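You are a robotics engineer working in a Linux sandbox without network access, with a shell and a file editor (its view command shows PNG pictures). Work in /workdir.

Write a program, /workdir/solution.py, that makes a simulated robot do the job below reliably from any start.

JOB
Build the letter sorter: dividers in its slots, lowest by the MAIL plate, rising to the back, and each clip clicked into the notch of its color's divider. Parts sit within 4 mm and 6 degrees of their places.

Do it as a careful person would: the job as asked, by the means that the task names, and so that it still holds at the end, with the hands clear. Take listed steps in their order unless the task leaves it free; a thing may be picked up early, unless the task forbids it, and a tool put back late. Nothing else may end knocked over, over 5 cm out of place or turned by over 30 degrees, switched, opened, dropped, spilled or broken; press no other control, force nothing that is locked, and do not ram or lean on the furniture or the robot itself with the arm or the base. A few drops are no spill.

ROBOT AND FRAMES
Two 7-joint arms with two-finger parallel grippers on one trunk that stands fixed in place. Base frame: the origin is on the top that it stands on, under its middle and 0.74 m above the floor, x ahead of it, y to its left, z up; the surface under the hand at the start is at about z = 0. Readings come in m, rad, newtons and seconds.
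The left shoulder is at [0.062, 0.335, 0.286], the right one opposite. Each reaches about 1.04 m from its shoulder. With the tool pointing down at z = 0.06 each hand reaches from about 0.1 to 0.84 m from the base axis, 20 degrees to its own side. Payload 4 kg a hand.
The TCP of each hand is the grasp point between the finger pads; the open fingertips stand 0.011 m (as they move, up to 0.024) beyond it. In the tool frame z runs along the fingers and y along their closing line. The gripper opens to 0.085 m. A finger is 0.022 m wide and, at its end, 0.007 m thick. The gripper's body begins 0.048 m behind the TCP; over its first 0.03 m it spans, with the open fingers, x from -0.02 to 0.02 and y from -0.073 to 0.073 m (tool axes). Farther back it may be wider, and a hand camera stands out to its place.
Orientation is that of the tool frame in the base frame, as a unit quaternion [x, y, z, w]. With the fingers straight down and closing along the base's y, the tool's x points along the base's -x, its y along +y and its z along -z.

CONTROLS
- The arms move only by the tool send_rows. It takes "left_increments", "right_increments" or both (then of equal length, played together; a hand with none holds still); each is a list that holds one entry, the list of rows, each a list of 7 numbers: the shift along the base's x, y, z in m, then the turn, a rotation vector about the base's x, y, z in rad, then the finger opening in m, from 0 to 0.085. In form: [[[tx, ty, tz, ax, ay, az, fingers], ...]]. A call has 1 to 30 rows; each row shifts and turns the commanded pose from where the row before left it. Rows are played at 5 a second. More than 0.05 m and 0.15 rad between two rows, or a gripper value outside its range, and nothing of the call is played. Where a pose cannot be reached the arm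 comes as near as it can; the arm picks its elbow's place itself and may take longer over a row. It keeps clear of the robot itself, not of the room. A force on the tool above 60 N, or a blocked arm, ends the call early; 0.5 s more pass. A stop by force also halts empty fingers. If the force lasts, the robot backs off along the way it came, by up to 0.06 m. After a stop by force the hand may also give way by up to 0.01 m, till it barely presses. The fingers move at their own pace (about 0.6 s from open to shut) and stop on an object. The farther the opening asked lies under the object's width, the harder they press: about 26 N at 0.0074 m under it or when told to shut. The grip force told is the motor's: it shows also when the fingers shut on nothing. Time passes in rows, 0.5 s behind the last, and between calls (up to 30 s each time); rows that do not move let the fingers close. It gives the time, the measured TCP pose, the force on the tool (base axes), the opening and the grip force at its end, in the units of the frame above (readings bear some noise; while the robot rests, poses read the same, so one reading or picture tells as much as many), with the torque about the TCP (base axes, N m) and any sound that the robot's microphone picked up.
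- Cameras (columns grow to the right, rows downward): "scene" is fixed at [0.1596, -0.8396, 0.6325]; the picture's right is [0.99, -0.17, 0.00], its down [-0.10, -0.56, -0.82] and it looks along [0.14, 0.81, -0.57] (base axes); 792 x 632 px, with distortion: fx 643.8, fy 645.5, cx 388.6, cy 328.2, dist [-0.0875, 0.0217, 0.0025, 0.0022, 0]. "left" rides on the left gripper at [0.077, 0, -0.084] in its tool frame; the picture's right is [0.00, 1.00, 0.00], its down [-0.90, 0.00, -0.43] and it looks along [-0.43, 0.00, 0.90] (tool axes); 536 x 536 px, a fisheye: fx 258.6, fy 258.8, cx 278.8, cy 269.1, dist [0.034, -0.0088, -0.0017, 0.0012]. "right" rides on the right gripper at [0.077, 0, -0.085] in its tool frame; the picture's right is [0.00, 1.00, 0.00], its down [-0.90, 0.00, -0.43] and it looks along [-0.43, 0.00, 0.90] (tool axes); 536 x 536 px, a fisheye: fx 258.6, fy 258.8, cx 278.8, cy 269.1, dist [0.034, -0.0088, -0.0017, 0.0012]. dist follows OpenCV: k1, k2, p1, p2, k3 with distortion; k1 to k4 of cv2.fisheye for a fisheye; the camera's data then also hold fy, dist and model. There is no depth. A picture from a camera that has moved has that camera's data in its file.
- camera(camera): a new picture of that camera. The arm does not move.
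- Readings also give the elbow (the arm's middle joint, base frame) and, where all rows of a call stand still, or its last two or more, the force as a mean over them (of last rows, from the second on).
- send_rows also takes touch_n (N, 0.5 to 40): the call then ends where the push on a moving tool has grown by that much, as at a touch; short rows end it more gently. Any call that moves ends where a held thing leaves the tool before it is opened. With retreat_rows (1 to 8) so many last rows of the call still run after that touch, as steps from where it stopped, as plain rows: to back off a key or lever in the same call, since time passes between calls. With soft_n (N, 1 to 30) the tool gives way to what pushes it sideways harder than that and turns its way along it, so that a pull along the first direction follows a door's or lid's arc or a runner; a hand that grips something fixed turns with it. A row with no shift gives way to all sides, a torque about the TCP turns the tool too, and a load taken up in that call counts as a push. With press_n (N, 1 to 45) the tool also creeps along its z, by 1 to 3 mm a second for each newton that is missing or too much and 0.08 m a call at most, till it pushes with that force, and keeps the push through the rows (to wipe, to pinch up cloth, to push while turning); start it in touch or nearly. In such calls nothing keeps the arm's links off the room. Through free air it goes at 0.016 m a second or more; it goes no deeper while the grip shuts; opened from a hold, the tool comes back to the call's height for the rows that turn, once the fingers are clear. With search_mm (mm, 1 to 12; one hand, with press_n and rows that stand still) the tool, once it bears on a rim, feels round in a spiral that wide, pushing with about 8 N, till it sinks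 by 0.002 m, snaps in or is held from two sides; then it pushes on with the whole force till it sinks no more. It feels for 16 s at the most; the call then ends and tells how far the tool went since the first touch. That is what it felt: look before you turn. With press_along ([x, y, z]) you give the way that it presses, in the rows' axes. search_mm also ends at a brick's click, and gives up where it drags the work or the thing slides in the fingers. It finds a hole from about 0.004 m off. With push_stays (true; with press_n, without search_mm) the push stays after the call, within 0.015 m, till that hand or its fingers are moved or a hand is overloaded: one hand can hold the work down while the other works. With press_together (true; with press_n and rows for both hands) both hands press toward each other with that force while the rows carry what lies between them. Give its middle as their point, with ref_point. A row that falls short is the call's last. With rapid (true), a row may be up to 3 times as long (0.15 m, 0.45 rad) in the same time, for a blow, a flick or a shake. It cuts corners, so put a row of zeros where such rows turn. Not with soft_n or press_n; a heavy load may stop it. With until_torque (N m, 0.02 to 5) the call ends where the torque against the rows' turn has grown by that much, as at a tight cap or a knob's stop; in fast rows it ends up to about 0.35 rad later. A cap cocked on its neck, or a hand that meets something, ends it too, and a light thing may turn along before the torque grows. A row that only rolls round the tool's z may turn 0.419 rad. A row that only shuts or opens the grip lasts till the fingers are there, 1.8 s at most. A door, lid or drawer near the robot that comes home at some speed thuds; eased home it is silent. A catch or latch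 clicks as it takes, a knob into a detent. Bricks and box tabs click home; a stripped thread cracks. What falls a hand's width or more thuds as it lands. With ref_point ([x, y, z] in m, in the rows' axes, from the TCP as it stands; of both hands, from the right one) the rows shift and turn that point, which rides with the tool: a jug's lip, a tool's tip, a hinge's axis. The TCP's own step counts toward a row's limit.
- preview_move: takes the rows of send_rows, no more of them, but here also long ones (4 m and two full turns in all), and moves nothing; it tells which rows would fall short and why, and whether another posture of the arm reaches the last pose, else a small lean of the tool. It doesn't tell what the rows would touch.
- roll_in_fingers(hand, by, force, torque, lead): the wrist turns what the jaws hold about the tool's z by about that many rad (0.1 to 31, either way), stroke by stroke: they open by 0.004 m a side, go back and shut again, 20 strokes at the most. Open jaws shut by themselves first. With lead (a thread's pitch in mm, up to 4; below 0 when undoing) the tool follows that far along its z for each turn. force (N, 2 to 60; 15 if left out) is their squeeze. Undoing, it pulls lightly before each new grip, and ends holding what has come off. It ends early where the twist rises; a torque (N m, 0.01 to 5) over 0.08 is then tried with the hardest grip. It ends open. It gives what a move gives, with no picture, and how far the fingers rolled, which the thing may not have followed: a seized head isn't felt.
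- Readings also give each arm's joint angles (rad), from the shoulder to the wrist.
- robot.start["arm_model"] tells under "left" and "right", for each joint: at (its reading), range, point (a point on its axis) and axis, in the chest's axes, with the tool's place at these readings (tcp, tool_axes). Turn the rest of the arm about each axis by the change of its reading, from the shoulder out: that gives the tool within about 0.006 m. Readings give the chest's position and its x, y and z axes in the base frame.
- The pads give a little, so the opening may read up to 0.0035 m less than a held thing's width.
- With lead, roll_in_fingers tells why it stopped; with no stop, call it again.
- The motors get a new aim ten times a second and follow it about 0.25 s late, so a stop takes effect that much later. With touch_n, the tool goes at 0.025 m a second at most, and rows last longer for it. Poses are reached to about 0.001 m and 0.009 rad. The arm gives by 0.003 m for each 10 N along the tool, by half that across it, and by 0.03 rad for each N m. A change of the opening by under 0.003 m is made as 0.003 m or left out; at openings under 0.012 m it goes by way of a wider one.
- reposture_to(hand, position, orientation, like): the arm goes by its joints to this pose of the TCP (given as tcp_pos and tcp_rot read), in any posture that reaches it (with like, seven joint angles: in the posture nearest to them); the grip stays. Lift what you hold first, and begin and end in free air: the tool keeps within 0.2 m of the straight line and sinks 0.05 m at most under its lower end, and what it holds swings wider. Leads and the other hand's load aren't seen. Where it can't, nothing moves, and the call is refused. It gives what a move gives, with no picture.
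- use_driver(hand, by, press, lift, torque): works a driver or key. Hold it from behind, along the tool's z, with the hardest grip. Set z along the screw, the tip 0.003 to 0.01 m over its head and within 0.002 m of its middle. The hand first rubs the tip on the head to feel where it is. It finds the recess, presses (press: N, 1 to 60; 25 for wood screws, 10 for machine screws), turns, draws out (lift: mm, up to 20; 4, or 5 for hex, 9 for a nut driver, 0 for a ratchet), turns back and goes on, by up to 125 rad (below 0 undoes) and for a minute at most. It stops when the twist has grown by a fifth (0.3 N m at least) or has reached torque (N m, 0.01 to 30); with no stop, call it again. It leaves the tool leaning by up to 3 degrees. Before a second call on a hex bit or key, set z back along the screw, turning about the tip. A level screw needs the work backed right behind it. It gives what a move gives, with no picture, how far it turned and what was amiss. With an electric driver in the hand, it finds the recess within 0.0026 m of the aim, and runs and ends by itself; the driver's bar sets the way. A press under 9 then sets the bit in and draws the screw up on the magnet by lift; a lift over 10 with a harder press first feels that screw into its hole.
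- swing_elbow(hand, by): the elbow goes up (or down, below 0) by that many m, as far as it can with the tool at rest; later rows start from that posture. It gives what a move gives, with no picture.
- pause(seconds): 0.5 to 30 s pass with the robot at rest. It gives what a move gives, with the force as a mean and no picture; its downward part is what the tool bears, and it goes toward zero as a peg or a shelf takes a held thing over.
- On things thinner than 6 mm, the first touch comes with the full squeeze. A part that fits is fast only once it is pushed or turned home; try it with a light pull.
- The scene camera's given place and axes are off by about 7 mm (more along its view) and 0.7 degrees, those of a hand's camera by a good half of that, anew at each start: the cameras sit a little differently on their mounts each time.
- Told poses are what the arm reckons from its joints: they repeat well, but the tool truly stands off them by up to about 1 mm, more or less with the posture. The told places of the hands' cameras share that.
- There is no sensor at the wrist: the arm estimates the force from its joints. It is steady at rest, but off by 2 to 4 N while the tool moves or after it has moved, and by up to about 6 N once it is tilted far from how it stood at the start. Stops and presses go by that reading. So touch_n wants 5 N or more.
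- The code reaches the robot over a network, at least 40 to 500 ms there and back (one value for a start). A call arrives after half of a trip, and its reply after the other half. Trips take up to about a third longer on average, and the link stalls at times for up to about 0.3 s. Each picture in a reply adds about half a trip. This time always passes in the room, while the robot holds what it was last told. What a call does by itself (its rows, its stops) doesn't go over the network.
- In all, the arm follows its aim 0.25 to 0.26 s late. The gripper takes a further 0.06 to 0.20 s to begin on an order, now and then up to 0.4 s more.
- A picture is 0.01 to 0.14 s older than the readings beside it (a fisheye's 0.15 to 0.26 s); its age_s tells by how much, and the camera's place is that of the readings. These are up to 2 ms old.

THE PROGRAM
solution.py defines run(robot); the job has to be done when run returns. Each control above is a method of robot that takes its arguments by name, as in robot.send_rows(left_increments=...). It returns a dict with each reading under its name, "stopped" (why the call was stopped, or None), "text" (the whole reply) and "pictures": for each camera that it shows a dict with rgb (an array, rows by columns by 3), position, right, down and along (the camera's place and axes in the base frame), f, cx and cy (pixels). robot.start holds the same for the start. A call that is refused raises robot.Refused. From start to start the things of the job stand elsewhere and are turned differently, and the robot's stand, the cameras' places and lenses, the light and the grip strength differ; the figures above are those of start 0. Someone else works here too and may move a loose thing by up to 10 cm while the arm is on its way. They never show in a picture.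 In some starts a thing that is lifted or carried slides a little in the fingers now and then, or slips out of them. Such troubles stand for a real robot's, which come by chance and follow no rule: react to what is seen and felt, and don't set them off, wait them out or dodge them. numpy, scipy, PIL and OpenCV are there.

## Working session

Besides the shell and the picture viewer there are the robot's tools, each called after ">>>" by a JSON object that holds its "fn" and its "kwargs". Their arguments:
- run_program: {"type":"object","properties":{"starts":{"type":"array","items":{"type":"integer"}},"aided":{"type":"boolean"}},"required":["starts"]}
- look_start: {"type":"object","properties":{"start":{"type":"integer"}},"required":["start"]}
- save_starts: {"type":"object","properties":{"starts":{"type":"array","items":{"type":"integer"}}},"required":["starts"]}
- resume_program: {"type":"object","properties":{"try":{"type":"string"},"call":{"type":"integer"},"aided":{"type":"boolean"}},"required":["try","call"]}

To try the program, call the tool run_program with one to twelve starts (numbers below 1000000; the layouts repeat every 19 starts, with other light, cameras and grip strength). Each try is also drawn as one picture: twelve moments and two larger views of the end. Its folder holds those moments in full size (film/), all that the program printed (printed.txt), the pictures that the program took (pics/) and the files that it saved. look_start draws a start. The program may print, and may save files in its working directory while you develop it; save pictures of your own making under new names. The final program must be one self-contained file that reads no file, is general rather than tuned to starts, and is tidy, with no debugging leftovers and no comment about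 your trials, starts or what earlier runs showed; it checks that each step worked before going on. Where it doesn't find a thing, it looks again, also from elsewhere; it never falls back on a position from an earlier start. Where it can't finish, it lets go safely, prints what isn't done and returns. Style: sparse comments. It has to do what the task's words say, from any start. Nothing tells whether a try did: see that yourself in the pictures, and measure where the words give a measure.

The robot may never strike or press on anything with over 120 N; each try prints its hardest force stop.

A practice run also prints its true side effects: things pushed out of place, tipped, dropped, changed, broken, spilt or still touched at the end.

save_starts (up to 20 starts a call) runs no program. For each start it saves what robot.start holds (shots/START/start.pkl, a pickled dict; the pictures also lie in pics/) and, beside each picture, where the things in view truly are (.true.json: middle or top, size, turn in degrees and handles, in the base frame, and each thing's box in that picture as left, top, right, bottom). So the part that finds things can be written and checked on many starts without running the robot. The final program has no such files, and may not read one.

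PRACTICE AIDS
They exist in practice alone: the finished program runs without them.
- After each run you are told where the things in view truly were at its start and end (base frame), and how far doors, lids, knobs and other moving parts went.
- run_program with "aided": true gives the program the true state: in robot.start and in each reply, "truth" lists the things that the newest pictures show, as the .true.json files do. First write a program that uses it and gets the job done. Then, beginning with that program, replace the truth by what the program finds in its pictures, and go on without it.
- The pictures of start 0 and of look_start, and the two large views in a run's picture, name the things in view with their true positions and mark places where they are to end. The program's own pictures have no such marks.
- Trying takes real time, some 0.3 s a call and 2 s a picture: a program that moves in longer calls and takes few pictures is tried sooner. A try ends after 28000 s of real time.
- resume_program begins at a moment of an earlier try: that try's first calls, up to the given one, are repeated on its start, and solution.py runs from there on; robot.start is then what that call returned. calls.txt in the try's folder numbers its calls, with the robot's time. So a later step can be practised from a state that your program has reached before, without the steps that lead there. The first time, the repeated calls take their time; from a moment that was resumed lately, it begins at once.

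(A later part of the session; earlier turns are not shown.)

```bash
cd /workdir; cat src/4_find.py
```

```text
# ---------------------------------------------------------------- finding things on the desk

class Grid:
    """Cells over the part of the desk that the hands reach."""

    LOW, HIGH = np.array([-0.04, -0.68]), np.array([0.64, 0.62])

    def __init__(self, step):
        self.step = step
        self.xy = np.dstack(np.meshgrid(*(np.arange(a, b, step) for a, b in zip(self.LOW, self.HIGH)), indexing="ij"))

    def layers(self, views, images, height):
        """What each view's image holds for the cells at that height, and whether the view shows them."""
        points = np.dstack([self.xy, np.full(self.xy.shape[:2], height)])
        pixels = [view.project(points) for view in views]
        values = [view.sample(at, image) for view, at, image in zip(views, pixels, images)]
        shown = [view.sample(at, view.open_pixels()) > 0.99 for view, at in zip(views, pixels)]
        return np.array(values), np.array(shown)

    def index(self, xy):
        index = np.rint((xy - self.LOW) / self.step).astype(int).clip(0, np.array(self.xy.shape[:2]) - 1)
        return index[..., 0], index[..., 1]


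def rectangle_kernel(local, length, width, step):
    """Weights that reward a filled rectangle with an empty rim."""
    outside = (np.abs(local) - (length / 2, width / 2)).max(2)
    inside, around = np.clip(0.5 - outside / step, 0, 1), np.abs(outside - 0.006) < 0.003
    return (inside / inside.sum() - around / around.sum()).astype(np.float32)


def matches(views, paints, height, marks, count):
    """Level poses at which all rectangles (x of the middle, length, width) match the paints, best first."""
    grid = Grid(0.002)
    values, shown = grid.layers(views, [sum(map(view.likeness, paints)) for view in views], height)
    evidence = ((values * shown).sum(0) / (shown.sum(0) + 0.5)).astype(np.float32)
    radius = max(abs(x) + np.hypot(length, width) / 2 for x, length, width in marks) + 0.01
    span = np.arange(-int(radius / grid.step), int(radius / grid.step) + 1) * grid.step
    offsets = np.dstack(np.meshgrid(span, span, indexing="ij"))
    yaws, scores = np.arange(0, 180, np.degrees(0.005 / radius)), []
    for yaw in yaws:
        kernels = [rectangle_kernel(offsets @ turn(Z, yaw)[:2, :2] - (x, 0), *size, grid.step) for x, *size in marks]
        scores.append(np.min([cv2.filter2D(evidence, -1, kernel) for kernel in kernels], 0))
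    best, angles = np.max(scores, 0), yaws[np.argmax(scores, 0)]
    peaks = map(tuple, np.argwhere((best == ndimage.maximum_filter(best, 21)) & (best > 0.06 / len(marks))))
    return [shift(*grid.xy[cell], height) @ turn(Z, angles[cell])
            for cell in sorted(peaks, key=lambda cell: -best[cell])[:count]]


def best_fitting(views, guesses, scene, room=None):
    """The guess that fits the views best, and the share of its outline that was found."""
    shares = [fit(views, [part], scene, {part: part.play() if room is None else room}, 6)[0] for part in guesses]
    return (guesses[np.argmax(shares)], max(shares)) if shares else (None, 0)


def fit_best_of(views, part, poses, scene, room, reaches=(6,)):
    """Fit the part from each pose and with each reach, and leave it where it fits best; returns that share."""
    results = [(0, part.pose)]
    for pose, reach in itertools.product(poses, reaches):
        part.put(pose)
        results.append((fit(views, [part], scene, {part: room}, reach)[0], part.pose))
    share, pose = max(results, key=lambda result: result[0])
    part.put(pose)
    return share


def find_sorter(views, base, front, least=0.25):
    """Move the base, with all that it carries, to where it fits best; `front` is the way its plate roughly faces."""
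    paints = ["brown", "wood"] if base.carried else ["brown"]
    peaks = matches(views, paints, BASE_SIZE[2], [(0, *BASE_SIZE[:2])], 3)
    members, results = [base, *base.carried], []
    for divider in base.carried:
        divider.put(divider.seat(base))
    for pose in [base.pose] + [peak @ shift(0, aside, 0) for peak in peaks for aside in (0, -0.014, 0.014)]:
        base.put(level(pose, 0) @ turn(Z, 180 * (pose[:3, 1] @ front > 0)))
        results.append((np.mean(fit(views, members, base.family(), {base: base.play()}, 8)), base.pose))
        if results[-1][0] > 0.58:
            break
    share, pose = max(results, key=lambda result: result[0])
    base.put(pose)
    if share < least:
        raise Trouble("the base is not to be seen")


def find_standing(views, color, height, scene):
    """The best match for a divider that stands upright in its holder, and its share."""
    stripes = [(side * STRIPE_PLACE, STRIPE_SIZE[0], 0.005) for side in (-1, 1)]
    guesses = [Divider(color, height, pose @ shift(0, 0, STRIPE_DROP))
               for pose in matches(views, [color], FOOT_HEIGHT + height - STRIPE_DROP, stripes, 2)]
    return best_fitting(views, guesses, scene, leeway((10, 10, 1), (0.3, 0.5, 5)))


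def identify_dividers(views, scene):
    """The standing dividers, lowest first; each height is given to one color only."""
    options = {key: find_standing(views, *key, scene) for key in itertools.product(COLORS, DIVIDER_HEIGHTS)}
    dividers = max(([options[key] for key in zip(order, DIVIDER_HEIGHTS)] for order in itertools.permutations(COLORS)),
                   key=lambda row: sum(share ** 2 for _, share in row))
    dividers = [divider for divider, _ in dividers if divider]
    shares = [fit(views, [divider], scene + dividers, {divider: divider.play()}, 4)[0] for divider in dividers]
    if len(dividers) < len(COLORS) or min(shares) < TRACE:
        raise Trouble("not all dividers are to be seen")
    return dividers


def find_divider(views, color, height, scene):
    """A divider that stands in its holder, or else wherever it has fallen."""
    standing, share = find_standing(views, color, height, scene)
    fallen = share < SURE and find_fallen(views, Divider(color, height, np.eye(4)), scene, max(share, LIKELY))
    return fallen or (standing if share > TRACE else None)


def find_clip(views, color, scene):
    """A clip that rests on the desk or on a low thing, or else wherever it has fallen."""
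    length, width, height = CLIP_SIZE
    for floor in (0, 0.021):
        poses = [pose @ shift(0, 0, -width / 2) @ turn(X, 90)
                 for pose in matches(views, [color], floor + width, [(0, length, height)], 2)]
        poses += [pose @ shift(0, 0, -height / 2)
                  for pose in matches(views, [color], floor + height, [(0, length, width)], 2)]
        clip, share = best_fitting(views, [Clip(color, pose) for pose in poses], scene)
        if share > SURE:
            break
    else:
        clip = find_fallen(views, Clip(color, np.eye(4)), scene, LIKELY)
    if clip and closed_side(views, clip, scene) < 0:
        clip.nudge(turn(X, 180))
    return clip


def without_parts(view, paint, scene):
    """The likeness to a paint, blanked where the known parts bear it."""
    image = view.likeness(paint).copy()
    for part in scene:
        for center, size, _ in (block for block in part.blocks if block[2] == paint):
            corners = carry(part.pose, center + CORNERS * np.add(size, 0.004))
            if view.in_picture(view.project(corners)).any():
                cv2.fillConvexPoly(image, cv2.convexHull(view.project(corners).astype(np.int32)), 0)
    return cv2.GaussianBlur(image, (0, 0), 1.5) * view.open_pixels()


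def color_peaks(views, images, count):
    """The places in the room at which the views agree most on small patches in their images."""
    grid, heights = Grid(0.004), np.arange(0.004, 0.135, 0.006)
    patches = [image - cv2.morphologyEx(image, cv2.MORPH_OPEN, np.ones((31, 31))) for image in images]
    layers = (grid.layers(views, patches, height) for height in heights)
    score = ndimage.gaussian_filter([values.sum(0) / (shown.sum(0) + 2) for values, shown in layers], (0.6, 1.5, 1.5))
    peaks = map(tuple, np.argwhere((score == ndimage.maximum_filter(score, 9)) & (score > 0.04)))
    return [np.r_[grid.xy[cell[1:]], heights[cell[0]]] for cell in sorted(peaks, key=lambda cell: -score[cell])[:count]]


def find_fallen(views, part, scene, least):
    """Look for a part in any pose: try many turns about each patch of its color, and fit the likeliest."""
    images = {paint: [without_parts(view, paint, scene) for view in views] for *_, paint in part.blocks}
    turns = Rotation.random(15000, random_state=0).as_matrix()
    results = [(0, part.pose)]
    for peak in color_peaks(views, images[part.color], 5):
        score = 0
        for center, size, paint in part.blocks:
            points = peak + (center + 0.85 * CORNERS * size - part.MARK) @ turns.transpose(0, 2, 1)
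            seen = sum(view.sample(view.project(points), image) for view, image in zip(views, images[paint]))
            score += seen.mean(1) - 200 * np.clip(-0.006 - points[..., 2].min(1), 0, None)
        poses = []
        for _ in range(6):
            rotation = turns[score.argmax()]
            score[(np.abs(rotation.T @ turns).diagonal(0, 1, 2) > 0.93).all(1)] = -np.inf
            poses.append(frame(rotation, peak - rotation @ part.MARK))
        results.append((fit_best_of(views, part, poses, scene, leeway(10, 20), [8]), part.pose))
        if results[-1][0] > SURE:
            break
    share, pose = max(results, key=lambda result: result[0])
    part.put(pose)
    return part if share > least else None


def face_colors(view, pose, normal, spans, scene=()):
    """The colors on a grid (xs, ys, zs) of a face, and how squarely the view shows it: 0 where it doesn't."""
    points = carry(pose, np.stack(np.meshgrid(*spans, indexing="ij"), -1).squeeze())
    flat = points.reshape(-1, 3)
    hidden = ~view.sees(flat) | np.array([first_hits(view.eye, flat, [part.box()]) >= 0 for part in scene]).any(0)
    facing = max(unit(view.eye - flat.mean(0)) @ pose[:3, :3] @ normal, 0)
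    return view.sample(view.project(points)), facing * (hidden.mean() < 0.1)


def clip_marks(view, pose, scene):
    """How well the view shows a clip's channel, and the print beside its closed side, where the pose has them."""
    half, across, marks = CLIP_SIZE / 2, (-0.0048, 0, 0.0048), 0
    faces = [(-Z, np.linspace(-0.015, 0.015, 9), -half[2], 0.2)]
    faces += [(side * X, side * half[0], np.linspace(-0.01, -0.004, 4), 0) for side in (-1, 1)]
    for normal, xs, zs, expected in faces:
        rgb, facing = face_colors(view, pose, normal, (xs, across, zs), scene)
        wall, channel, other_wall = np.log(rgb + 0.03).mean(int(normal[0] != 0))
        contrast = min(np.abs(channel - wall).max(), np.abs(channel - other_wall).max())
        marks += facing ** 2 * (min(contrast, 0.6) - expected)
    for side in (-1, 1):
        spans = np.linspace(-0.014, 0.014, 29), side * half[1], np.linspace(-0.008, 0.008, 16)
        rgb, facing = face_colors(view, pose, side * Y, spans, scene)
        busy = np.abs(np.diff(rgb.mean(2), axis=0)).mean(0) + 1e-3
        marks += facing ** 4 * busy[8:].sum() / busy.sum()
    return marks


def closed_side(views, clip, scene):
    """Above 0 where the views bear out which side of the clip is the closed one, below 0 where it is the other."""
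    scene = [part for part in scene if part is not clip]
    return sum(clip_marks(view, clip.pose, scene) - clip_marks(view, clip.pose @ turn(X, 180), scene) for view in views)


def plate_vote(view, pose):
    """Above 0 where the view shows brass on the -y side of a base at that pose, below 0 where it shows none."""
    spans = np.linspace(-0.022, 0.022, 23), -BASE_SIZE[1] / 2, BASE_SIZE[2] / 2 + np.linspace(-0.005, 0.005, 5)
    rgb, facing = face_colors(view, pose, -Y, spans)
    return likeness(rgb, "brass").mean() - 0.25 if facing > 0.15 else 0.0


class Clutter:
    """Everything on the desk that is not a part: how high it stands, and where the desk is bare."""

    def __init__(self, views, parts):
        self.grid = grid = Grid(0.005)
        images = [self.marked(view, parts) for view in views]
        values, shown = grid.layers(views, images, 0.01)
        shown &= values[..., 3] < 1.01
        seen, plain = shown.sum(0), ((values[..., 3] > 0.5) & shown).sum(0)
        flat = self.agreeing(values, shown) >= np.clip(seen // 2, 1, 2)
        tall = np.zeros(seen.shape)
        for height in np.arange(0.04, SAFE_HEIGHT, 0.0075):
            tall[self.solid(views, images, flat, height)] = height + 0.005
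        for part in parts:
            tall[box_gaps([part.box()], np.dstack([grid.xy, np.full(seen.shape, part.box()[0][2, 3])])) < 0.02] = 0
        labels, _ = ndimage.label(tall, np.ones((3, 3)))
        tall[np.bincount(labels.ravel())[labels] < 10] = 0
        low = ndimage.binary_opening(plain < 0.25 * seen, np.ones((2, 2)))
        self.heights = np.maximum(0.025 * low, ndimage.grey_dilation(ndimage.grey_closing(tall, 5), 3))
        levels = np.arange(0, 0.3, grid.step)
        empty = levels >= self.heights[..., None]
        self.field = grid.step * (ndimage.distance_transform_edt(empty) - ndimage.distance_transform_edt(~empty))
        gray = (values[..., :3].mean(-1) / [[[np.median(value[mask][:, :3])]] for value, mask in zip(values, shown)])
        edges = np.array([ndimage.gaussian_gradient_magnitude(layer, 0.7) > 0.02 for layer in gray])
        bare = (seen >= 2) & (plain > 0.5 * seen) & ((edges & shown).sum(0) < 0.6 * seen) & (self.heights == 0)
        self.bare = grid.step * ndimage.distance_transform_edt(self.without_paper(bare, values, shown))

    @staticmethod
    def without_paper(bare, values, shown):
        """The plain patches but those that are bluer than the desk, which may be the top of a pile."""
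        tints = np.ma.array(np.log((values[..., 2] + 0.05) / (values[..., 0] + 0.05)), mask=~(shown & bare))
        for _ in range(3):
            tints -= (tints - tints.mean(0)).mean((1, 2)).filled(0)[:, None, None]
        tint = (tints.mean(0) - np.ma.median(tints)).filled(0)
        labels, count = ndimage.label(ndimage.binary_opening(bare, np.ones((5, 5))))
        return np.r_[False, ndimage.mean(tint, labels, 1 + np.arange(count)) < 0.03][labels]

    @staticmethod
    def marked(view, parts):
        """The picture with a fourth layer: 1 where it is as plain as the desk, 2 where it shows a part."""
        rgb = cv2.GaussianBlur(view.rgb, (0, 0), 1.2)
        plain = (rgb.min(2) > 0.4) & (rgb.min(2) > 0.68 * rgb.max(2))
        known = np.zeros(plain.shape, np.float32)
        for part in parts:
            if (unit(part.corners() - view.eye) @ view.pose[:3, 2]).min() > 0.1:
                cv2.fillConvexPoly(known, cv2.convexHull(view.project(part.corners()).astype(np.int32)), 2)
        plain = cv2.erode(plain.astype(np.float32), np.ones((5, 5)))
        return np.dstack([rgb, np.maximum(plain, cv2.dilate(known, np.ones((9, 9))))])

    @staticmethod
    def agreeing(values, shown):
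        """For each view and cell, how many other views show nearly the same color there."""
        logs = np.log(values[..., :3] + 0.05)
        count = np.zeros(shown.shape, int)
        for a, b in itertools.combinations(range(len(logs)), 2):
            both = np.nonzero(shown[a] & shown[b])
            apart = logs[a][both] - logs[b][both]
            brighter = apart.mean(1)
            same = (np.abs(brighter) < 0.4) & (np.abs(apart - brighter[:, None]).max(1) < 0.12)
            count[a][both] += same
            count[b][both] += same
        return count

    def solid(self, views, images, flat, height):
        """The cells at that height where the views agree on a color that nothing flat accounts for."""
        grid = self.grid
        values, shown = grid.layers(views, images, height)
        shown &= ~((values[..., 3] > 0.5) & shown).any(0)
        votes = 0
        for view, explained, agreed in zip(views, flat, self.agreeing(values, shown)):
            ground = view.eye[:2] + (grid.xy - view.eye[:2]) * (view.eye[2] - 0.01) / (view.eye[2] - height)
            inside = ((ground > grid.LOW) & (ground < grid.HIGH)).all(2)
            votes += inside & ~explained[grid.index(ground)] & (agreed > 0)
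        return (votes >= 2) & (votes > 0.5 * shown.sum(0))

    def gaps(self, points):
        index = np.moveaxis((points - (*self.grid.LOW, 0)) / self.grid.step, -1, 0)
        return ndimage.map_coordinates(self.field, index, order=1, mode="nearest") - self.grid.step / 2

    def spots(self, part, others, count):
        """Places with room to lay a part down, the handiest first; a clip wants bare desk."""
        points, boxes = np.dstack([self.grid.xy, np.full(self.bare.shape, 0.01)]), [other.box() for other in others]
        radius = np.linalg.norm(part.size) / 2 + 0.008
        room = np.minimum(self.bare if isinstance(part, Clip) else self.gaps(points), box_gaps(boxes, points)) - radius
        above = np.minimum(self.gaps(points + 0.08 * Z), box_gaps(boxes, points + 0.08 * Z))
        outward = np.clip(np.abs(points[..., 1]) - 0.35, 0, None)
        score = 3 * np.minimum(room, 0.027) + np.minimum(above, 0.12) - outward
        score -= 0.4 * np.linalg.norm(points - part.pose[:3, 3], axis=2)
        score[(room < 0) | (points[..., 0] < 0.16) | (outward > 0.15)] = -np.inf
        spots = []
        while len(spots) < count and np.isfinite(score.max()):
            spots.append(self.grid.xy[np.unravel_index(score.argmax(), score.shape)])
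            score[np.linalg.norm(self.grid.xy - spots[-1], axis=2) < 0.04] = -np.inf
        return spots
```

```bash
cd /workdir; cat src/5_hand.py
```

```text
# ---------------------------------------------------------------- moving a hand

def ball_centers(poses, balls):
    return balls[:, :3] @ np.swapaxes(poses[..., :3, :3], -1, -2) + poses[..., None, :3, 3]


def bottom(poses, balls):
    """The height of the lowest point of the balls, for each tool pose."""
    return (ball_centers(poses, balls)[..., 2] - balls[:, 3]).min(-1)


class Hand:
    def __init__(self, name, cell):
        start = cell.robot.start
        self.name, self.cell, self.robot = name, cell, cell.robot
        self.arm = Arm(start["arm_model"][name], np.array(start["chest position"]))
        self.opening = OPEN
        self.held, self.hold, self.origin, self.grasp = None, None, None, None
        self.correction, self.snapped = np.eye(4), False
        self.mounts = [inverse(self.pose) @ camera_pose(start["pictures"][name])]
        homes = np.array([shift(PARKING[name]) @ turn(Z, spin) @ DOWN for spin in range(0, 360, 45)])
        q, good = self.arm.solve(homes, self.arm.seeds(homes)[:, 2])
        self.home = q[np.where(good, self.arm.strain(q) + 0.1 * np.abs(q[:, 6]), np.inf).argmin()]

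    def reading(self, key):
        return self.cell.reply[f"{self.name}_{key}"]

    @property
    def other(self):
        return next(hand for hand in self.cell.hands if hand is not self)

    @property
    def q(self):
        return np.array(self.reading("joint angles"))

    @property
    def width(self):
        return self.reading("gripper_width")

    @property
    def pose(self):
        return frame(Rotation.from_quat(self.reading("tcp_rot")).as_matrix(), self.reading("tcp_pos"))

    @property
    def mount(self):
        return squared(np.mean(self.mounts, 0))

    def nudge(self, motion):
        """Correct the camera's place, by a motion about the spot at which it was calibrated."""
        pivot = inverse(self.mount) @ shift(0, 0, FOCUS)
        self.correction = pivot @ motion @ inverse(pivot) @ self.correction

    def load(self):
        return self.held.balls(self.hold) if self.held else np.zeros((0, 4))

    def arm_balls(self, q=None):
        links = self.arm.link_centers(self.arm.forward(self.q if q is None else q)[0])[0]
        return np.vstack([self.arm.pedestal, np.c_[links, self.arm.radii]])

    def body(self, parked=False):
        """Balls that the other arm keeps away from."""
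        q, pose = (self.home, self.arm.forward(self.home)[2][0]) if parked else (self.q, self.pose)
        return np.vstack([self.arm_balls(q), placed(pose, np.vstack([HULL, self.load()]) + (0, 0, 0, 0.02))])

    def room(self, q, tool, other):
        """The least spare room in each posture, beyond the margins kept from the robot itself and the wall."""
        if len(q) > 500:
            return np.concatenate([self.room(q[k:k + 500], tool, other) for k in range(0, len(q), 500)])
        points, _, poses = self.arm.forward(q)
        links, radii = self.arm.link_centers(points), self.arm.radii
        fixed = np.vstack([TRUNK, other])
        own = np.vstack([fixed, self.arm.pedestal])
        tips = ball_centers(poses, tool)
        shaft = ball_centers(poses, np.array([(0, 0, -back, 0) for back in (0.04, 0.1, 0.16)]))
        upper_arm = np.linalg.norm(tips[:, :, None] - links[:, None, 4:12], axis=-1) - tool[:, 3, None]
        return np.min([ball_gaps(tips, tool[:, 3], own) - 0.01, upper_arm.min((1, 2)) - 0.075,
                       ball_gaps(shaft, np.zeros(3), self.other.arm.pedestal) - 0.075,
                       ball_gaps(links[:, 4:-9], radii[4:-9], fixed) - 0.022,
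                       ball_gaps(links[:, -9:], radii[-9:], own) - 0.024,
                       (links[:, 8:-5, 2] - radii[8:-5]).min(1) - 0.14,
                       (SIDE_ROOM - links[..., 1] - radii).min(1), (SIDE_ROOM - tips[..., 1] - tool[:, 3]).min(1)], 0)

    def postures(self, poses, other, lift=0.0, near=None):
        """For each pose the best posture above it and its cost, which includes the way from the posture `near`.

        Without that one, it has to be reached straight from the parking place."""
        seeds = self.arm.seeds(poses)
        count = seeds.shape[1]
        targets = np.repeat(poses, count, 0)
        rises = np.maximum(SAFE_HEIGHT - bottom(targets, HULL), lift)
        q, good = self.arm.solve(targets, seeds.reshape(-1, 7))
        cost, alive = np.where(good, 0.0, np.inf), np.flatnonzero(good)
        for share in (0, 0.25, 0.5, 0.75, 1):
            if not len(alive):
                break
            raised = targets[alive]
            raised[:, 2, 3] += share * rises[alive]
            moved, good = self.arm.solve(raised, q[alive], 6)
            strain = self.arm.strain(moved)
            good &= (np.abs(moved - q[alive]).max(1) < 0.7) & np.isfinite(strain) & (self.room(moved, HULL, other) > 0)
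            cost[alive[~good]] += np.inf if share <= 0.5 else 2.5 - 2 * share
            alive = alive[good]
            q[alive], cost[alive] = moved[good], np.maximum(cost[alive], strain[good])
        alive = np.flatnonzero(np.isfinite(cost))
        if len(alive):
            starts = np.broadcast_to(self.home if near is None else near, (len(poses), 7))[alive // count]
            line = np.linspace(starts, q[alive], 7)[1:]
            blocked = self.room(line.reshape(-1, 7), HULL, other).reshape(len(line), -1).min(0) < 0
            way = 0 if near is None else 0.12 * np.abs(q[alive] - starts).max(1)
            cost[alive] += way + np.where(blocked, np.inf if near is None else 2, 0)
        best = cost.reshape(-1, count).argmin(1) + count * np.arange(len(poses))
        return q[best], cost[best]

    def passable(self, a, b, tool, other):
        """Whether the straight joint move keeps off the robot and, but near its ends, above all on the desk."""
        q = np.linspace(a, b, 4 + int(np.abs(b - a).max() / 0.06))
        poses = self.arm.forward(q)[2]
        path = poses[:, :3, 3]
        if np.linalg.norm(path - np.linspace(path[0], path[-1], len(q)), axis=1).max() > 0.17:
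            return False
        if path[:, 2].min() < min(path[0, 2], path[-1, 2]) - 0.04:
            return False
        room = self.room(q, tool, other)
        if (room < min(0, room[0], room[-1]) - 0.002).any():
            return False
        low = bottom(poses, tool)
        needed = [low[end] - 0.004 + 0.3 * np.linalg.norm(path[:, :2] - path[end, :2], axis=1) for end in (0, -1)]
        gaps = (self.cell.gaps(ball_centers(poses, tool)) - tool[:, 3]).min(1)
        return bool((low >= np.minimum(SAFE_HEIGHT - 0.006, np.min(needed, 0))).all()
                    and (gaps >= min(0.008, gaps[0], gaps[-1]) - 0.002).all())

    def waypoints(self, goal, tool, other):
        """The present posture, the goal, and postures in free air that may lie on a way between them."""
        line = np.linspace(self.q, goal, 5)
        poses = self.arm.forward(line)[2]
        targets = [frame(pose[:3, :3], place)
                   for pose, (x, y, z) in zip(poses, np.linspace(poses[0, :3, 3], poses[-1, :3, 3], len(line)))
                   for place in ((x, y, z + 0.06), (x, y, max(z, 0.33)), (x + 0.08, 0.85 * y, max(z, 0.3)),
                                 (0.38, 0.7 * y, 0.28), (0.4, 0.5 * (y + self.arm.points[0, 1]), 0.38))]
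        vias, good = self.arm.solve(np.array(targets), np.repeat(line, len(targets) // len(line), 0))
        good &= np.isfinite(self.arm.strain(vias)) & (self.room(vias, tool, other) > 0)
        return np.vstack([self.q, goal, self.home, vias[good]])

    def travel(self, goal):
        """Go to a posture by the shortest chain of joint moves that touch nothing; False where there is none."""
        tool, other = np.vstack([HULL, self.load()]), self.other.body()
        nodes = self.waypoints(goal, tool, other)
        lengths = np.abs(nodes[:, None] - nodes).max(2) + 0.3
        passable = functools.cache(lambda a, b: self.passable(nodes[a], nodes[b], tool, other))
        here, refusals = 0, 0
        while here != 1:
            onward, legs = dijkstra(lengths.T, indices=1, return_predecessors=True)[1], []
            if onward[here] < 0 or refusals > 12:
                return False
            node = here
            while node != 1:
                legs.append((node, onward[node]))
                node = onward[node]
            blocked = next((leg for leg in legs if not passable(*leg)), None)
            if not blocked and self.reposture(nodes[onward[here]]):
                here = onward[here]
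            else:
                lengths[blocked or legs[0]] = np.inf
                refusals += not blocked
        return True

    def park(self):
        return np.abs(self.q - self.home).max() < 0.3 or self.travel(self.home)

    def reposture(self, q):
        pose = self.arm.forward(q)[2][0]
        try:
            self.cell.reply = self.robot.reposture_to(
                hand=self.name, position=pose[:3, 3].tolist(), like=q.tolist(),
                orientation=Rotation.from_matrix(pose[:3, :3]).as_quat().tolist())
        except self.robot.Refused:
            return False
        self.check_grip()
        if self.cell.reply["stopped"]:
            raise Trouble(f"the {self.name} arm was stopped: {self.cell.reply['stopped']}")
        return True

    def rows(self, move, spin=(0, 0, 0), step=0.015):
        count = int(np.ceil(max(np.linalg.norm(move) / step, np.linalg.norm(spin) / 0.1, 1)))
        return [[*(np.r_[move, spin] / count).tolist(), float(self.opening)]] * count

    def rows_to(self, pose, step=0.015):
        now = self.pose
        return self.rows(pose[:3, 3] - now[:3, 3], rotation_between(now, pose), step)

    def send(self, rows, **options):
        """Play rows; returns why they were stopped, if they were."""
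        for first in range(0, len(rows), 30):
            self.cell.reply = self.robot.send_rows(**{f"{self.name}_increments": [rows[first:first + 30]]}, **options)
            self.snapped |= "snap" in self.cell.reply["text"]
            self.check_grip()
            if self.cell.reply["stopped"]:
                return self.cell.reply["stopped"]
        return None

    def rows_along(self, poses):
        return [[*np.r_[b[:3, 3] - a[:3, 3], rotation_between(a, b)].tolist(), float(self.opening)]
                for a, b in zip(poses, poses[1:])]

    def can_follow(self, poses):
        preview = self.robot.preview_move(**{f"{self.name}_increments": [self.rows_along([self.pose, *poses])]})
        return "fall short" not in preview["text"]

    def approach(self, pose):
        """Move to a pose where nothing should be in the way, ready to stop at a touch."""
        for _ in range(2):
            if not self.send(self.rows_to(pose), touch_n=8) or distance(self.pose, pose) < 0.002:
                return
        raise Trouble(f"the {self.name} hand met something on its way")

    def settle(self, pose, point=(0, 0, 0)):
        """Take up what is left of the way to a pose, as judged at a point of the tool's frame."""
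        for _ in range(3):
            miss = carry(self.pose, point) - carry(pose, point)
            if np.linalg.norm(miss) < 0.0005 and np.linalg.norm(rotation_between(self.pose, pose)) < 0.005:
                return
            self.send(self.rows_to(pose))

    def feel_down(self, depth):
        """Sink straight down till something is touched; returns how far the hand went."""
        height = self.pose[2, 3]
        self.send(self.rows(-depth * Z, step=0.003), touch_n=6)
        return height - self.pose[2, 3]

    def ground_fingertips(self, pose, span):
        """Feel for what a thin part lies on, and stop where the closing fingers will just reach it."""
        advance = fingertip(span) - fingertip(self.width)
        above = shift(0, 0, 0.007) @ pose @ shift(0, 0, advance)
        self.approach(above)
        self.settle(above)
        self.feel_down(0.013)
        self.settle(self.pose @ shift(0, 0, -advance))

    def search(self, force):
        """Feel around on a rim for the way down; returns how far the hand sank."""
        height = self.pose[2, 3]
        self.send(self.rows((0, 0, 0)) * 2, press_n=force, press_along=[0, 0, -1], search_mm=4)
        return height - self.pose[2, 3]

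    def press(self, forces):
        """Push straight down, harder each time, till a snap is heard."""
        for force in forces:
            if not self.snapped:
                self.send(self.rows((0, 0, 0)) * 8, press_n=force, press_along=[0, 0, -1])

    def low_way(self, goal, posture, above):
        """Tool poses on the straight way to `above` over the goal, each as low as the things beneath it allow.

        The tool turns as it would in a joint move to the posture."""
        start = self.pose
        steps = np.arange(2 + int(max(distance(start, goal) / 0.012, np.linalg.norm(posture - self.q) / 0.06)))
        poses = self.arm.forward(np.linspace(self.q, posture, len(steps)))[2]
        poses[:, :3, 3] = np.linspace(start[:3, 3], goal[:3, 3], len(steps))
        balls, margin = np.vstack([gripper_balls(self.width), self.load()]), 0.012 + 0.1 * self.held.size.max()
        poses[:, 2, 3] += CARRY_HEIGHT - bottom(poses, balls)
        centers, heights = ball_centers(poses, balls), poses[:, 2, 3].copy()
        for rise in np.arange(0, SAFE_HEIGHT, 0.005):
            blocked = (self.cell.gaps(centers + rise * Z, 0.01) - balls[:, 3]).min(1) < margin
            heights[blocked] = poses[blocked, 2, 3] + rise + 0.005
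        heights[[0, -1]] = np.maximum(heights[[0, -1]], (start[2, 3], goal[2, 3] + above))
        poses[:, 2, 3] = (heights - 0.015 * np.clip(np.abs(steps[:, None] - steps) - 1, 0, None)).max(1)
        return poses

    def has_room_along(self, poses, posture):
        q, good = self.arm.solve(poses, np.linspace(self.q, posture, len(poses)))
        room = self.room(np.vstack([self.q, q]), HULL, self.other.body())
        return good.all() and np.isfinite(self.arm.strain(q)).all() and room.min() > min(0, room[0]) - 0.005

    def ferry(self, goals, above):
        """Carry the held part over the handiest goal: low and straight if the arm can, else high over everything."""
        if not self.other.park():
            raise Trouble(f"the {self.other.name} arm is in the way")
        lift = SAFE_HEIGHT - bottom(goals[0], self.load())
        q, cost = self.postures(np.array(goals), self.other.body(), lift, near=self.q)
        choices = [k for k in np.argsort(cost) if np.isfinite(cost[k])]
        for k in choices:
            way = self.low_way(goals[k], q[k], above)
            if self.has_room_along(way, q[k]) and self.can_follow([*way[::1 + len(way) // 28], goals[k]]):
                if self.send(self.rows_to(way[0])) or self.send(self.rows_along(way)):
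                    raise Trouble(f"the {self.name} hand met something on its way")
                return
        self.rise()
        if not any(self.travel(q[k]) for k in choices):
            raise Trouble(f"the {self.name} hand finds no way to its goal")

    def lift(self, height):
        self.send(self.rows(height * Z))

    def rise(self):
        """Go straight up till the hand and its load are above all on the desk, as far as the arm reaches."""
        needed = SAFE_HEIGHT - bottom(self.pose, np.vstack([HULL, self.load()]))
        q, reached = self.q[None], 0
        for height in np.linspace(0, needed, 9)[1:] if needed > 0.002 else ():
            q, good = self.arm.solve((shift(0, 0, height) @ self.pose)[None], q, 8)
            if not good[0] or q[0, 3] < 0.3:
                break
            reached = height
        if reached:
            self.lift(reached)

    def set_opening(self, opening):
        if opening != self.opening:
            self.opening = opening
            self.send(self.rows((0, 0, 0)) * 2)

    def grip(self, part, grasp):
        self.set_opening(max(grasp.span - SQUEEZE, 0.0))
        if not -0.0025 < self.width - grasp.span < 0.0012:
            self.set_opening(grasp.span + SPARE)
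            raise Trouble(f"the fingers did not close on the {part.name}")
        hold = inverse(self.pose) @ part.pose
        hold = twist(np.r_[0, 0, 0, np.cross((hold @ grasp.pose)[:3, 1], Y)]) @ hold
        self.hold = shift(-(hold @ grasp.pose)[1, 3] * Y) @ hold
        self.held, self.origin, self.grasp = part, self.pose, grasp

    def play(self, slide):
        """How far the held part may have slid and swung."""
        return leeway(3, (15, 2, 4)) if self.grasp.by_ear else leeway((slide, 0, slide), (0, 10, 0))

    def check_grip(self):
        if self.held and self.width < self.grasp.span - 0.003:
            part, self.held = self.held, None
            raise Trouble(f"the {part.name} slipped out of the fingers")

    def release(self):
        self.held.put(self.pose @ self.hold)
        self.held = None
        self.set_opening(max(self.grasp.span + LET_GO, 0.013))

    def picture(self):
        self.cell.reply = self.robot.pause(seconds=0.5)
        self.check_grip()
        picture = self.robot.camera(camera=self.name)["pictures"][self.name]
        self.mounts.append(inverse(self.pose) @ camera_pose(picture))
        view = View(picture, self)
        if self.held:
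            self.held.put(view.tool @ self.hold)
        return view

    def aim(self, eye, points, spins=range(0, 360, 30)):
        """Bring the camera to `eye` so that it shows the points; False if it can't be done."""
        self.set_opening(OPEN)
        eye, mount, tool = np.asarray(eye, float), self.mount, gripper_balls(OPEN)
        sight = unit(np.mean(points, 0) - eye)
        lean = np.degrees(np.arccos(-sight[2]))
        poses, costs = [], []
        for spin, share in itertools.product(spins, (0, 0.3, 0.6, 0.9)):
            pose = turn(unit(np.cross(-Z, sight)), share * lean) @ turn(Z, spin) @ DOWN
            pose[:3, 3] = eye - pose[:3, :3] @ mount[:3, 3]
            local = carry(inverse(pose), points)
            rays = unit(carry(inverse(mount), local))
            hidden = np.maximum(np.clip((0.7 - rays[:, 2]) / 0.2, 0, 1), behind_balls(mount[:3, 3], local, tool))
            if hidden.mean() < 0.4 and bottom(pose, HULL) > SAFE_HEIGHT - 0.03:
                poses.append(pose)
                costs.append(5 * hidden.mean() + share * lean / 200)
        if not poses:
            return False
        q, cost = self.postures(np.array(poses), self.other.body(), near=self.q)
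        cost += costs
        return any(np.isfinite(cost[k]) and self.travel(q[k]) for k in np.argsort(cost)[:3])
```

```bash
cd /workdir; cat src/6_grasps.py
```

```text
# ---------------------------------------------------------------- choosing grasps

Grasp = namedtuple("Grasp", "pose span cost by_ear", defaults=[False])
Plan = namedtuple("Plan", "cost hand grasp opening hover goal")


def pinches(tip, up, toward, tilt, span, cost):
    """Both grasps with the fingertips' middle at `tip` and the hand leaning from `up` toward another axis."""
    back, closing = np.cos(np.radians(tilt)) * up + np.sin(np.radians(tilt)) * toward, np.cross(up, toward)
    return [Grasp(frame(np.column_stack([np.cross(back, y), y, -back]), tip + fingertip(span) * back), span, cost)
            for y in (closing, -closing)]


def corner_drop(tilt):
    """How far a tilted finger's lower corner hangs below the middle of its tip."""
    return FINGER_WIDTH / 2 * abs(np.sin(np.radians(tilt)))


def camera_clears(grasp, up, limit):
    """Whether the side of the hand that bears the camera dips by less than `limit`, a sine."""
    return grasp.pose[:3, 0] @ up > -limit


def clip_extent(axis):
    return CLIP_SIZE @ np.abs(axis)


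def deep_as_may_be(up, tilt, clearance):
    """The fingertips' offset from a clip's middle that keeps them clear of what it rests on."""
    return up * max(corner_drop(tilt) + clearance - clip_extent(up) / 2, -0.004)


def next_up(up):
    """Which of a clip's axes is to point up after the next quarter turn."""
    return Y if up[2] < 0 else Z


def onward_grasps(up):
    """A standing clip is taken from the top; any other with the hand leaning, to be tipped by a quarter turn."""
    if up[2] > 0:
        return [grasp for tilt in (0, -10, 10, -20, 20)
                for grasp in pinches(-0.001 * Z, Z, X, tilt, CLIP_SIZE[1], abs(tilt) / 25)]
    then = next_up(up)
    grasps = [grasp for tilt in (38, 45, 52)
              for grasp in pinches(deep_as_may_be(up, tilt, 0.002) + deep_as_may_be(then, 90 - tilt, 0.0035),
                                   up, then, tilt, clip_extent(np.cross(up, then)), 0)]
    return [grasp for grasp in grasps if camera_clears(grasp, up, 0.75) and camera_clears(grasp, then, 0.75)]


def shifting_grasps(up):
    """Ways to take a clip without turning it; in a tight spot it is taken less deep and off its middle."""
    places = [(tilt, 0, 0) for tilt in (0, -15, 15, -30, 30, -45, 45, -55, 55)]
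    places += [(tilt, np.copysign(0.006, tilt), 0.004 * (clip_extent(up) > 0.02)) for tilt in (-8, 8, -16, 16, -26, 26)]
    return [grasp for toward in (np.roll(up, 1), np.roll(up, 2)) for tilt, aside, higher in places
            for grasp in pinches(deep_as_may_be(up, tilt, 0.003) + aside * toward + higher * up, up, toward, tilt,
                                 clip_extent(np.cross(up, toward)), abs(tilt) / 100 + 60 * abs(aside))
            if camera_clears(grasp, up, 0.6)]


def ear_grasps(up, side, tilt):
    """A lying divider is pinched between a wall of its notch and its end, askew so as to pass the rounded corner.

    The finger in the notch goes as deep as the notch's floor and the board's underside allow."""
    across, toward = turn(Y, 10 * side)[:3, [0, 2]].T
    lean, depth, floor = np.radians(tilt), DIVIDER_THICKNESS - 0.0003, 0.0005 - NOTCH_DEPTH
    half = FINGER_WIDTH / 2 * np.cos(lean)
    outward = floor + (depth / np.tan(lean) - half if tilt > 0 else half - depth * np.tan(lean))
    span = 0.0661
    tip = side * (NOTCH_LENGTH * X + span * across) / 2 + outward * toward
    tip += (corner_drop(tilt) + DIVIDER_THICKNESS / 2 - depth) * up
    return [grasp._replace(by_ear=True) for grasp in pinches(tip, up, toward, tilt, span, 1 + 0.2 * (tilt < 0))
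            if camera_clears(grasp, up, 0.45)]


PUSHES = pinches(CLIP_SIZE[2] / 2 * Z, Z, X, 0, 0.0, 0)
FACE_GRASPS = [grasp for along in (0, -0.034, 0.034, -0.05, 0.05, -0.066, 0.066)
               for tilt in (0, -12, 12, -24, 24, -36, 36) for depth, extra in ((0.029, 0), (0.021, 0.2))
               for grasp in pinches(along * X - depth * Z, Z, X, tilt, DIVIDER_THICKNESS,
                                    14 * abs(along) + abs(tilt) / 60 + extra)]
EAR_GRASPS = [grasp for key in itertools.product((Y, -Y), (-1, 1), (-25, 0, 34, 45)) for grasp in ear_grasps(*key)]


class Planner:
    """Weighs the ways to take a part and bring it somewhere, as if the parts in `without` were gone."""

    def __init__(self, cell, part, without=()):
        self.cell, self.part, self.ignored = cell, part, [part, *without]

    def crowding(self, tools, opening, but):
        """A cost for how near the gripper comes to other things on its ways to and from each pose."""
        balls = gripper_balls(opening)
        centers, back = ball_centers(tools, balls), -STANDOFF * tools[:, None, :3, 2]
        cost = 25 * np.clip(0.035 - bottom(tools, HULL[HULL[:, 2] < -0.08]), 0, None)
        (parts, clutter), ignored = np.full((2, len(tools)), np.inf), [*self.ignored, *but]
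        for offset in (*np.outer((0, 0.01, 0.02, 0.035, 0.05, 0.07, 0.09, 0.11), Z), back / 2, back, back + 0.03 * Z):
            parts = np.minimum(parts, (self.cell.part_gaps(centers + offset, ignored) - balls[:, 3]).min(1))
            clutter = np.minimum(clutter, (self.cell.clutter.gaps(centers + offset) - balls[:, 3]).min(1))
        cost += 120 * np.clip(0.008 - parts, 0, None) + 100 * np.clip(0.018 - clutter, 0, None)
        return np.where((parts > 0.0005) & (clutter > -0.008) & (bottom(tools, balls) > 0.0005), cost, np.inf)

    def costs(self, poses, grasps, spare, but=(), starts=None):
        """The cost and the posture above for each hand, pose of the part and grasp, opened by `spare`.

        With `starts`, a posture for each hand and grasp, the way from there counts too."""
        tools = np.array(poses)[:, None] @ np.array([grasp.pose for grasp in grasps])
        spans = np.array([grasp.span for grasp in grasps])
        crowding = np.zeros(tools.shape[:2])
        for span in set(spans):
            chosen = tools[:, spans == span].reshape(-1, 4, 4)
            crowding[:, spans == span] = self.crowding(chosen, span + spare, but).reshape(len(poses), -1)
        free = np.isfinite(crowding)
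        cost, hovers = np.full((2, *free.shape), np.inf), np.zeros((2, *free.shape, 7))
        lift = SAFE_HEIGHT - carry(poses[0], self.part.middle + self.part.size * CORNERS)[:, 2].min()
        for k, hand in enumerate(self.cell.hands):
            if free.any() and not hand.held:
                near = None if starts is None else starts[k, np.nonzero(free)[1]]
                hovers[k, free], cost[k, free] = hand.postures(tools[free], hand.other.body(parked=True), lift, near)
        return cost + crowding, hovers

    def whim(self, *shape):
        """Random costs that grow with the setbacks, so that what has failed is not tried the same way forever."""
        return 0.7 * np.clip(self.cell.setbacks - 1, 0, 4) * self.cell.random.random(shape)

    def plans(self, grasps, goals, onward=0.0, but=(), spares=(SPARE, LET_GO)):
        """The plans, cheapest first; `onward` is what it costs to go on from each goal."""
        for spare in spares:
            take, hovers = self.costs([self.part.pose], grasps, spare)
            usable = np.flatnonzero(np.isfinite(take[:, 0]).any(0))
            if len(usable):
                break
        onward = onward + self.whim(len(goals))
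        worthy = np.flatnonzero(np.isfinite(onward))
        if not len(usable) or not len(worthy):
            return []
        total = self.costs(goals[worthy], [grasps[k] for k in usable], min(spare, LET_GO), but, hovers[:, 0, usable])[0]
        total += take[:, :, usable] + onward[worthy, None] + self.whim(2, 1, len(usable)) + (SPARE - spare) * 100
        plans = [Plan(total[h, :, column].min() + grasps[k].cost, hand, grasps[k], grasps[k].span + spare,
                      hovers[h, 0, k], goals[worthy[total[h, :, column].argmin()]])
                 for h, hand in enumerate(self.cell.hands) for column, k in enumerate(usable)]
        return sorted((plan for plan in plans if np.isfinite(plan.cost)), key=lambda plan: plan.cost)

    def plans_to_desk(self, grasps, up, following, count, extra=0.0, spares=(SPARE, LET_GO)):
        """Plans that lay the part on a free spot, with that axis up, where one of the following grasps fits."""
        part = self.part
        rest = frame(np.array([np.roll(up, 1), np.cross(up, np.roll(up, 1)), up]), part.size @ np.abs(up) / 2 * Z)
        spots = self.cell.clutter.spots(part, [other for other in self.cell.parts() if other is not part], count)
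        goals = np.array([shift(*spot, 0) @ turn(Z, yaw) @ rest @ shift(-part.middle)
                          for spot in spots for yaw in range(0, 360, 30)])
        if not spots:
            return []
        onward = (self.costs(goals, following, spares[0])[0] + [grasp.cost for grasp in following]).min((0, 2))
        return self.plans(grasps, goals, onward + extra, spares=spares)

    def shifting_plans(self, count, extra=0.0):
        up = self.part.up
        return self.plans_to_desk(shifting_grasps(up), up, onward_grasps(up), count, extra)

    def plans_for_seat(self, carrier, reluctance):
        """The next moves toward the part's seat; `reluctance` is the cost of one that only shifts it."""
        plans = (self.clip_plans if isinstance(self.part, Clip) else self.divider_plans)(carrier, reluctance)
        return sorted(plans, key=lambda plan: plan.cost)

    def clip_plans(self, divider, reluctance):
        """A standing clip goes to its divider and any other is tipped, unless it had better be shifted first."""
        up = self.part.up
        for count in (5, 16):
            if up[2] > 0:
                plans = self.plans(onward_grasps(up), self.part.seats(divider), but=self.cell.base.carried)
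            else:
                plans = self.plans_to_desk(onward_grasps(up), next_up(up), onward_grasps(next_up(up)), count)
            if not plans or plans[0].cost > reluctance:
                plans += self.shifting_plans(count, reluctance)
            if plans:
                break
        return plans

    def divider_plans(self, base, reluctance):
        """A standing divider is taken by its faces; a fallen one by an ear, if need be to lay it handier first."""
        seats, up = self.part.seats(base), np.copysign(1, self.part.pose[2, 1]) * Y
        plans = self.plans(FACE_GRASPS, seats)
        if not plans or self.part.pose[2, 2] < 0.95:
            plans += self.plans(EAR_GRASPS, seats, spares=[LET_GO])
        if min((plan.cost for plan in plans), default=np.inf) > 2 + reluctance:
            tipping = [grasp for grasp in EAR_GRASPS if grasp.pose[2, 2] < -0.3]
            plans += self.plans_to_desk(EAR_GRASPS, up, tipping, 8, reluctance, spares=[LET_GO])
        return plans
```

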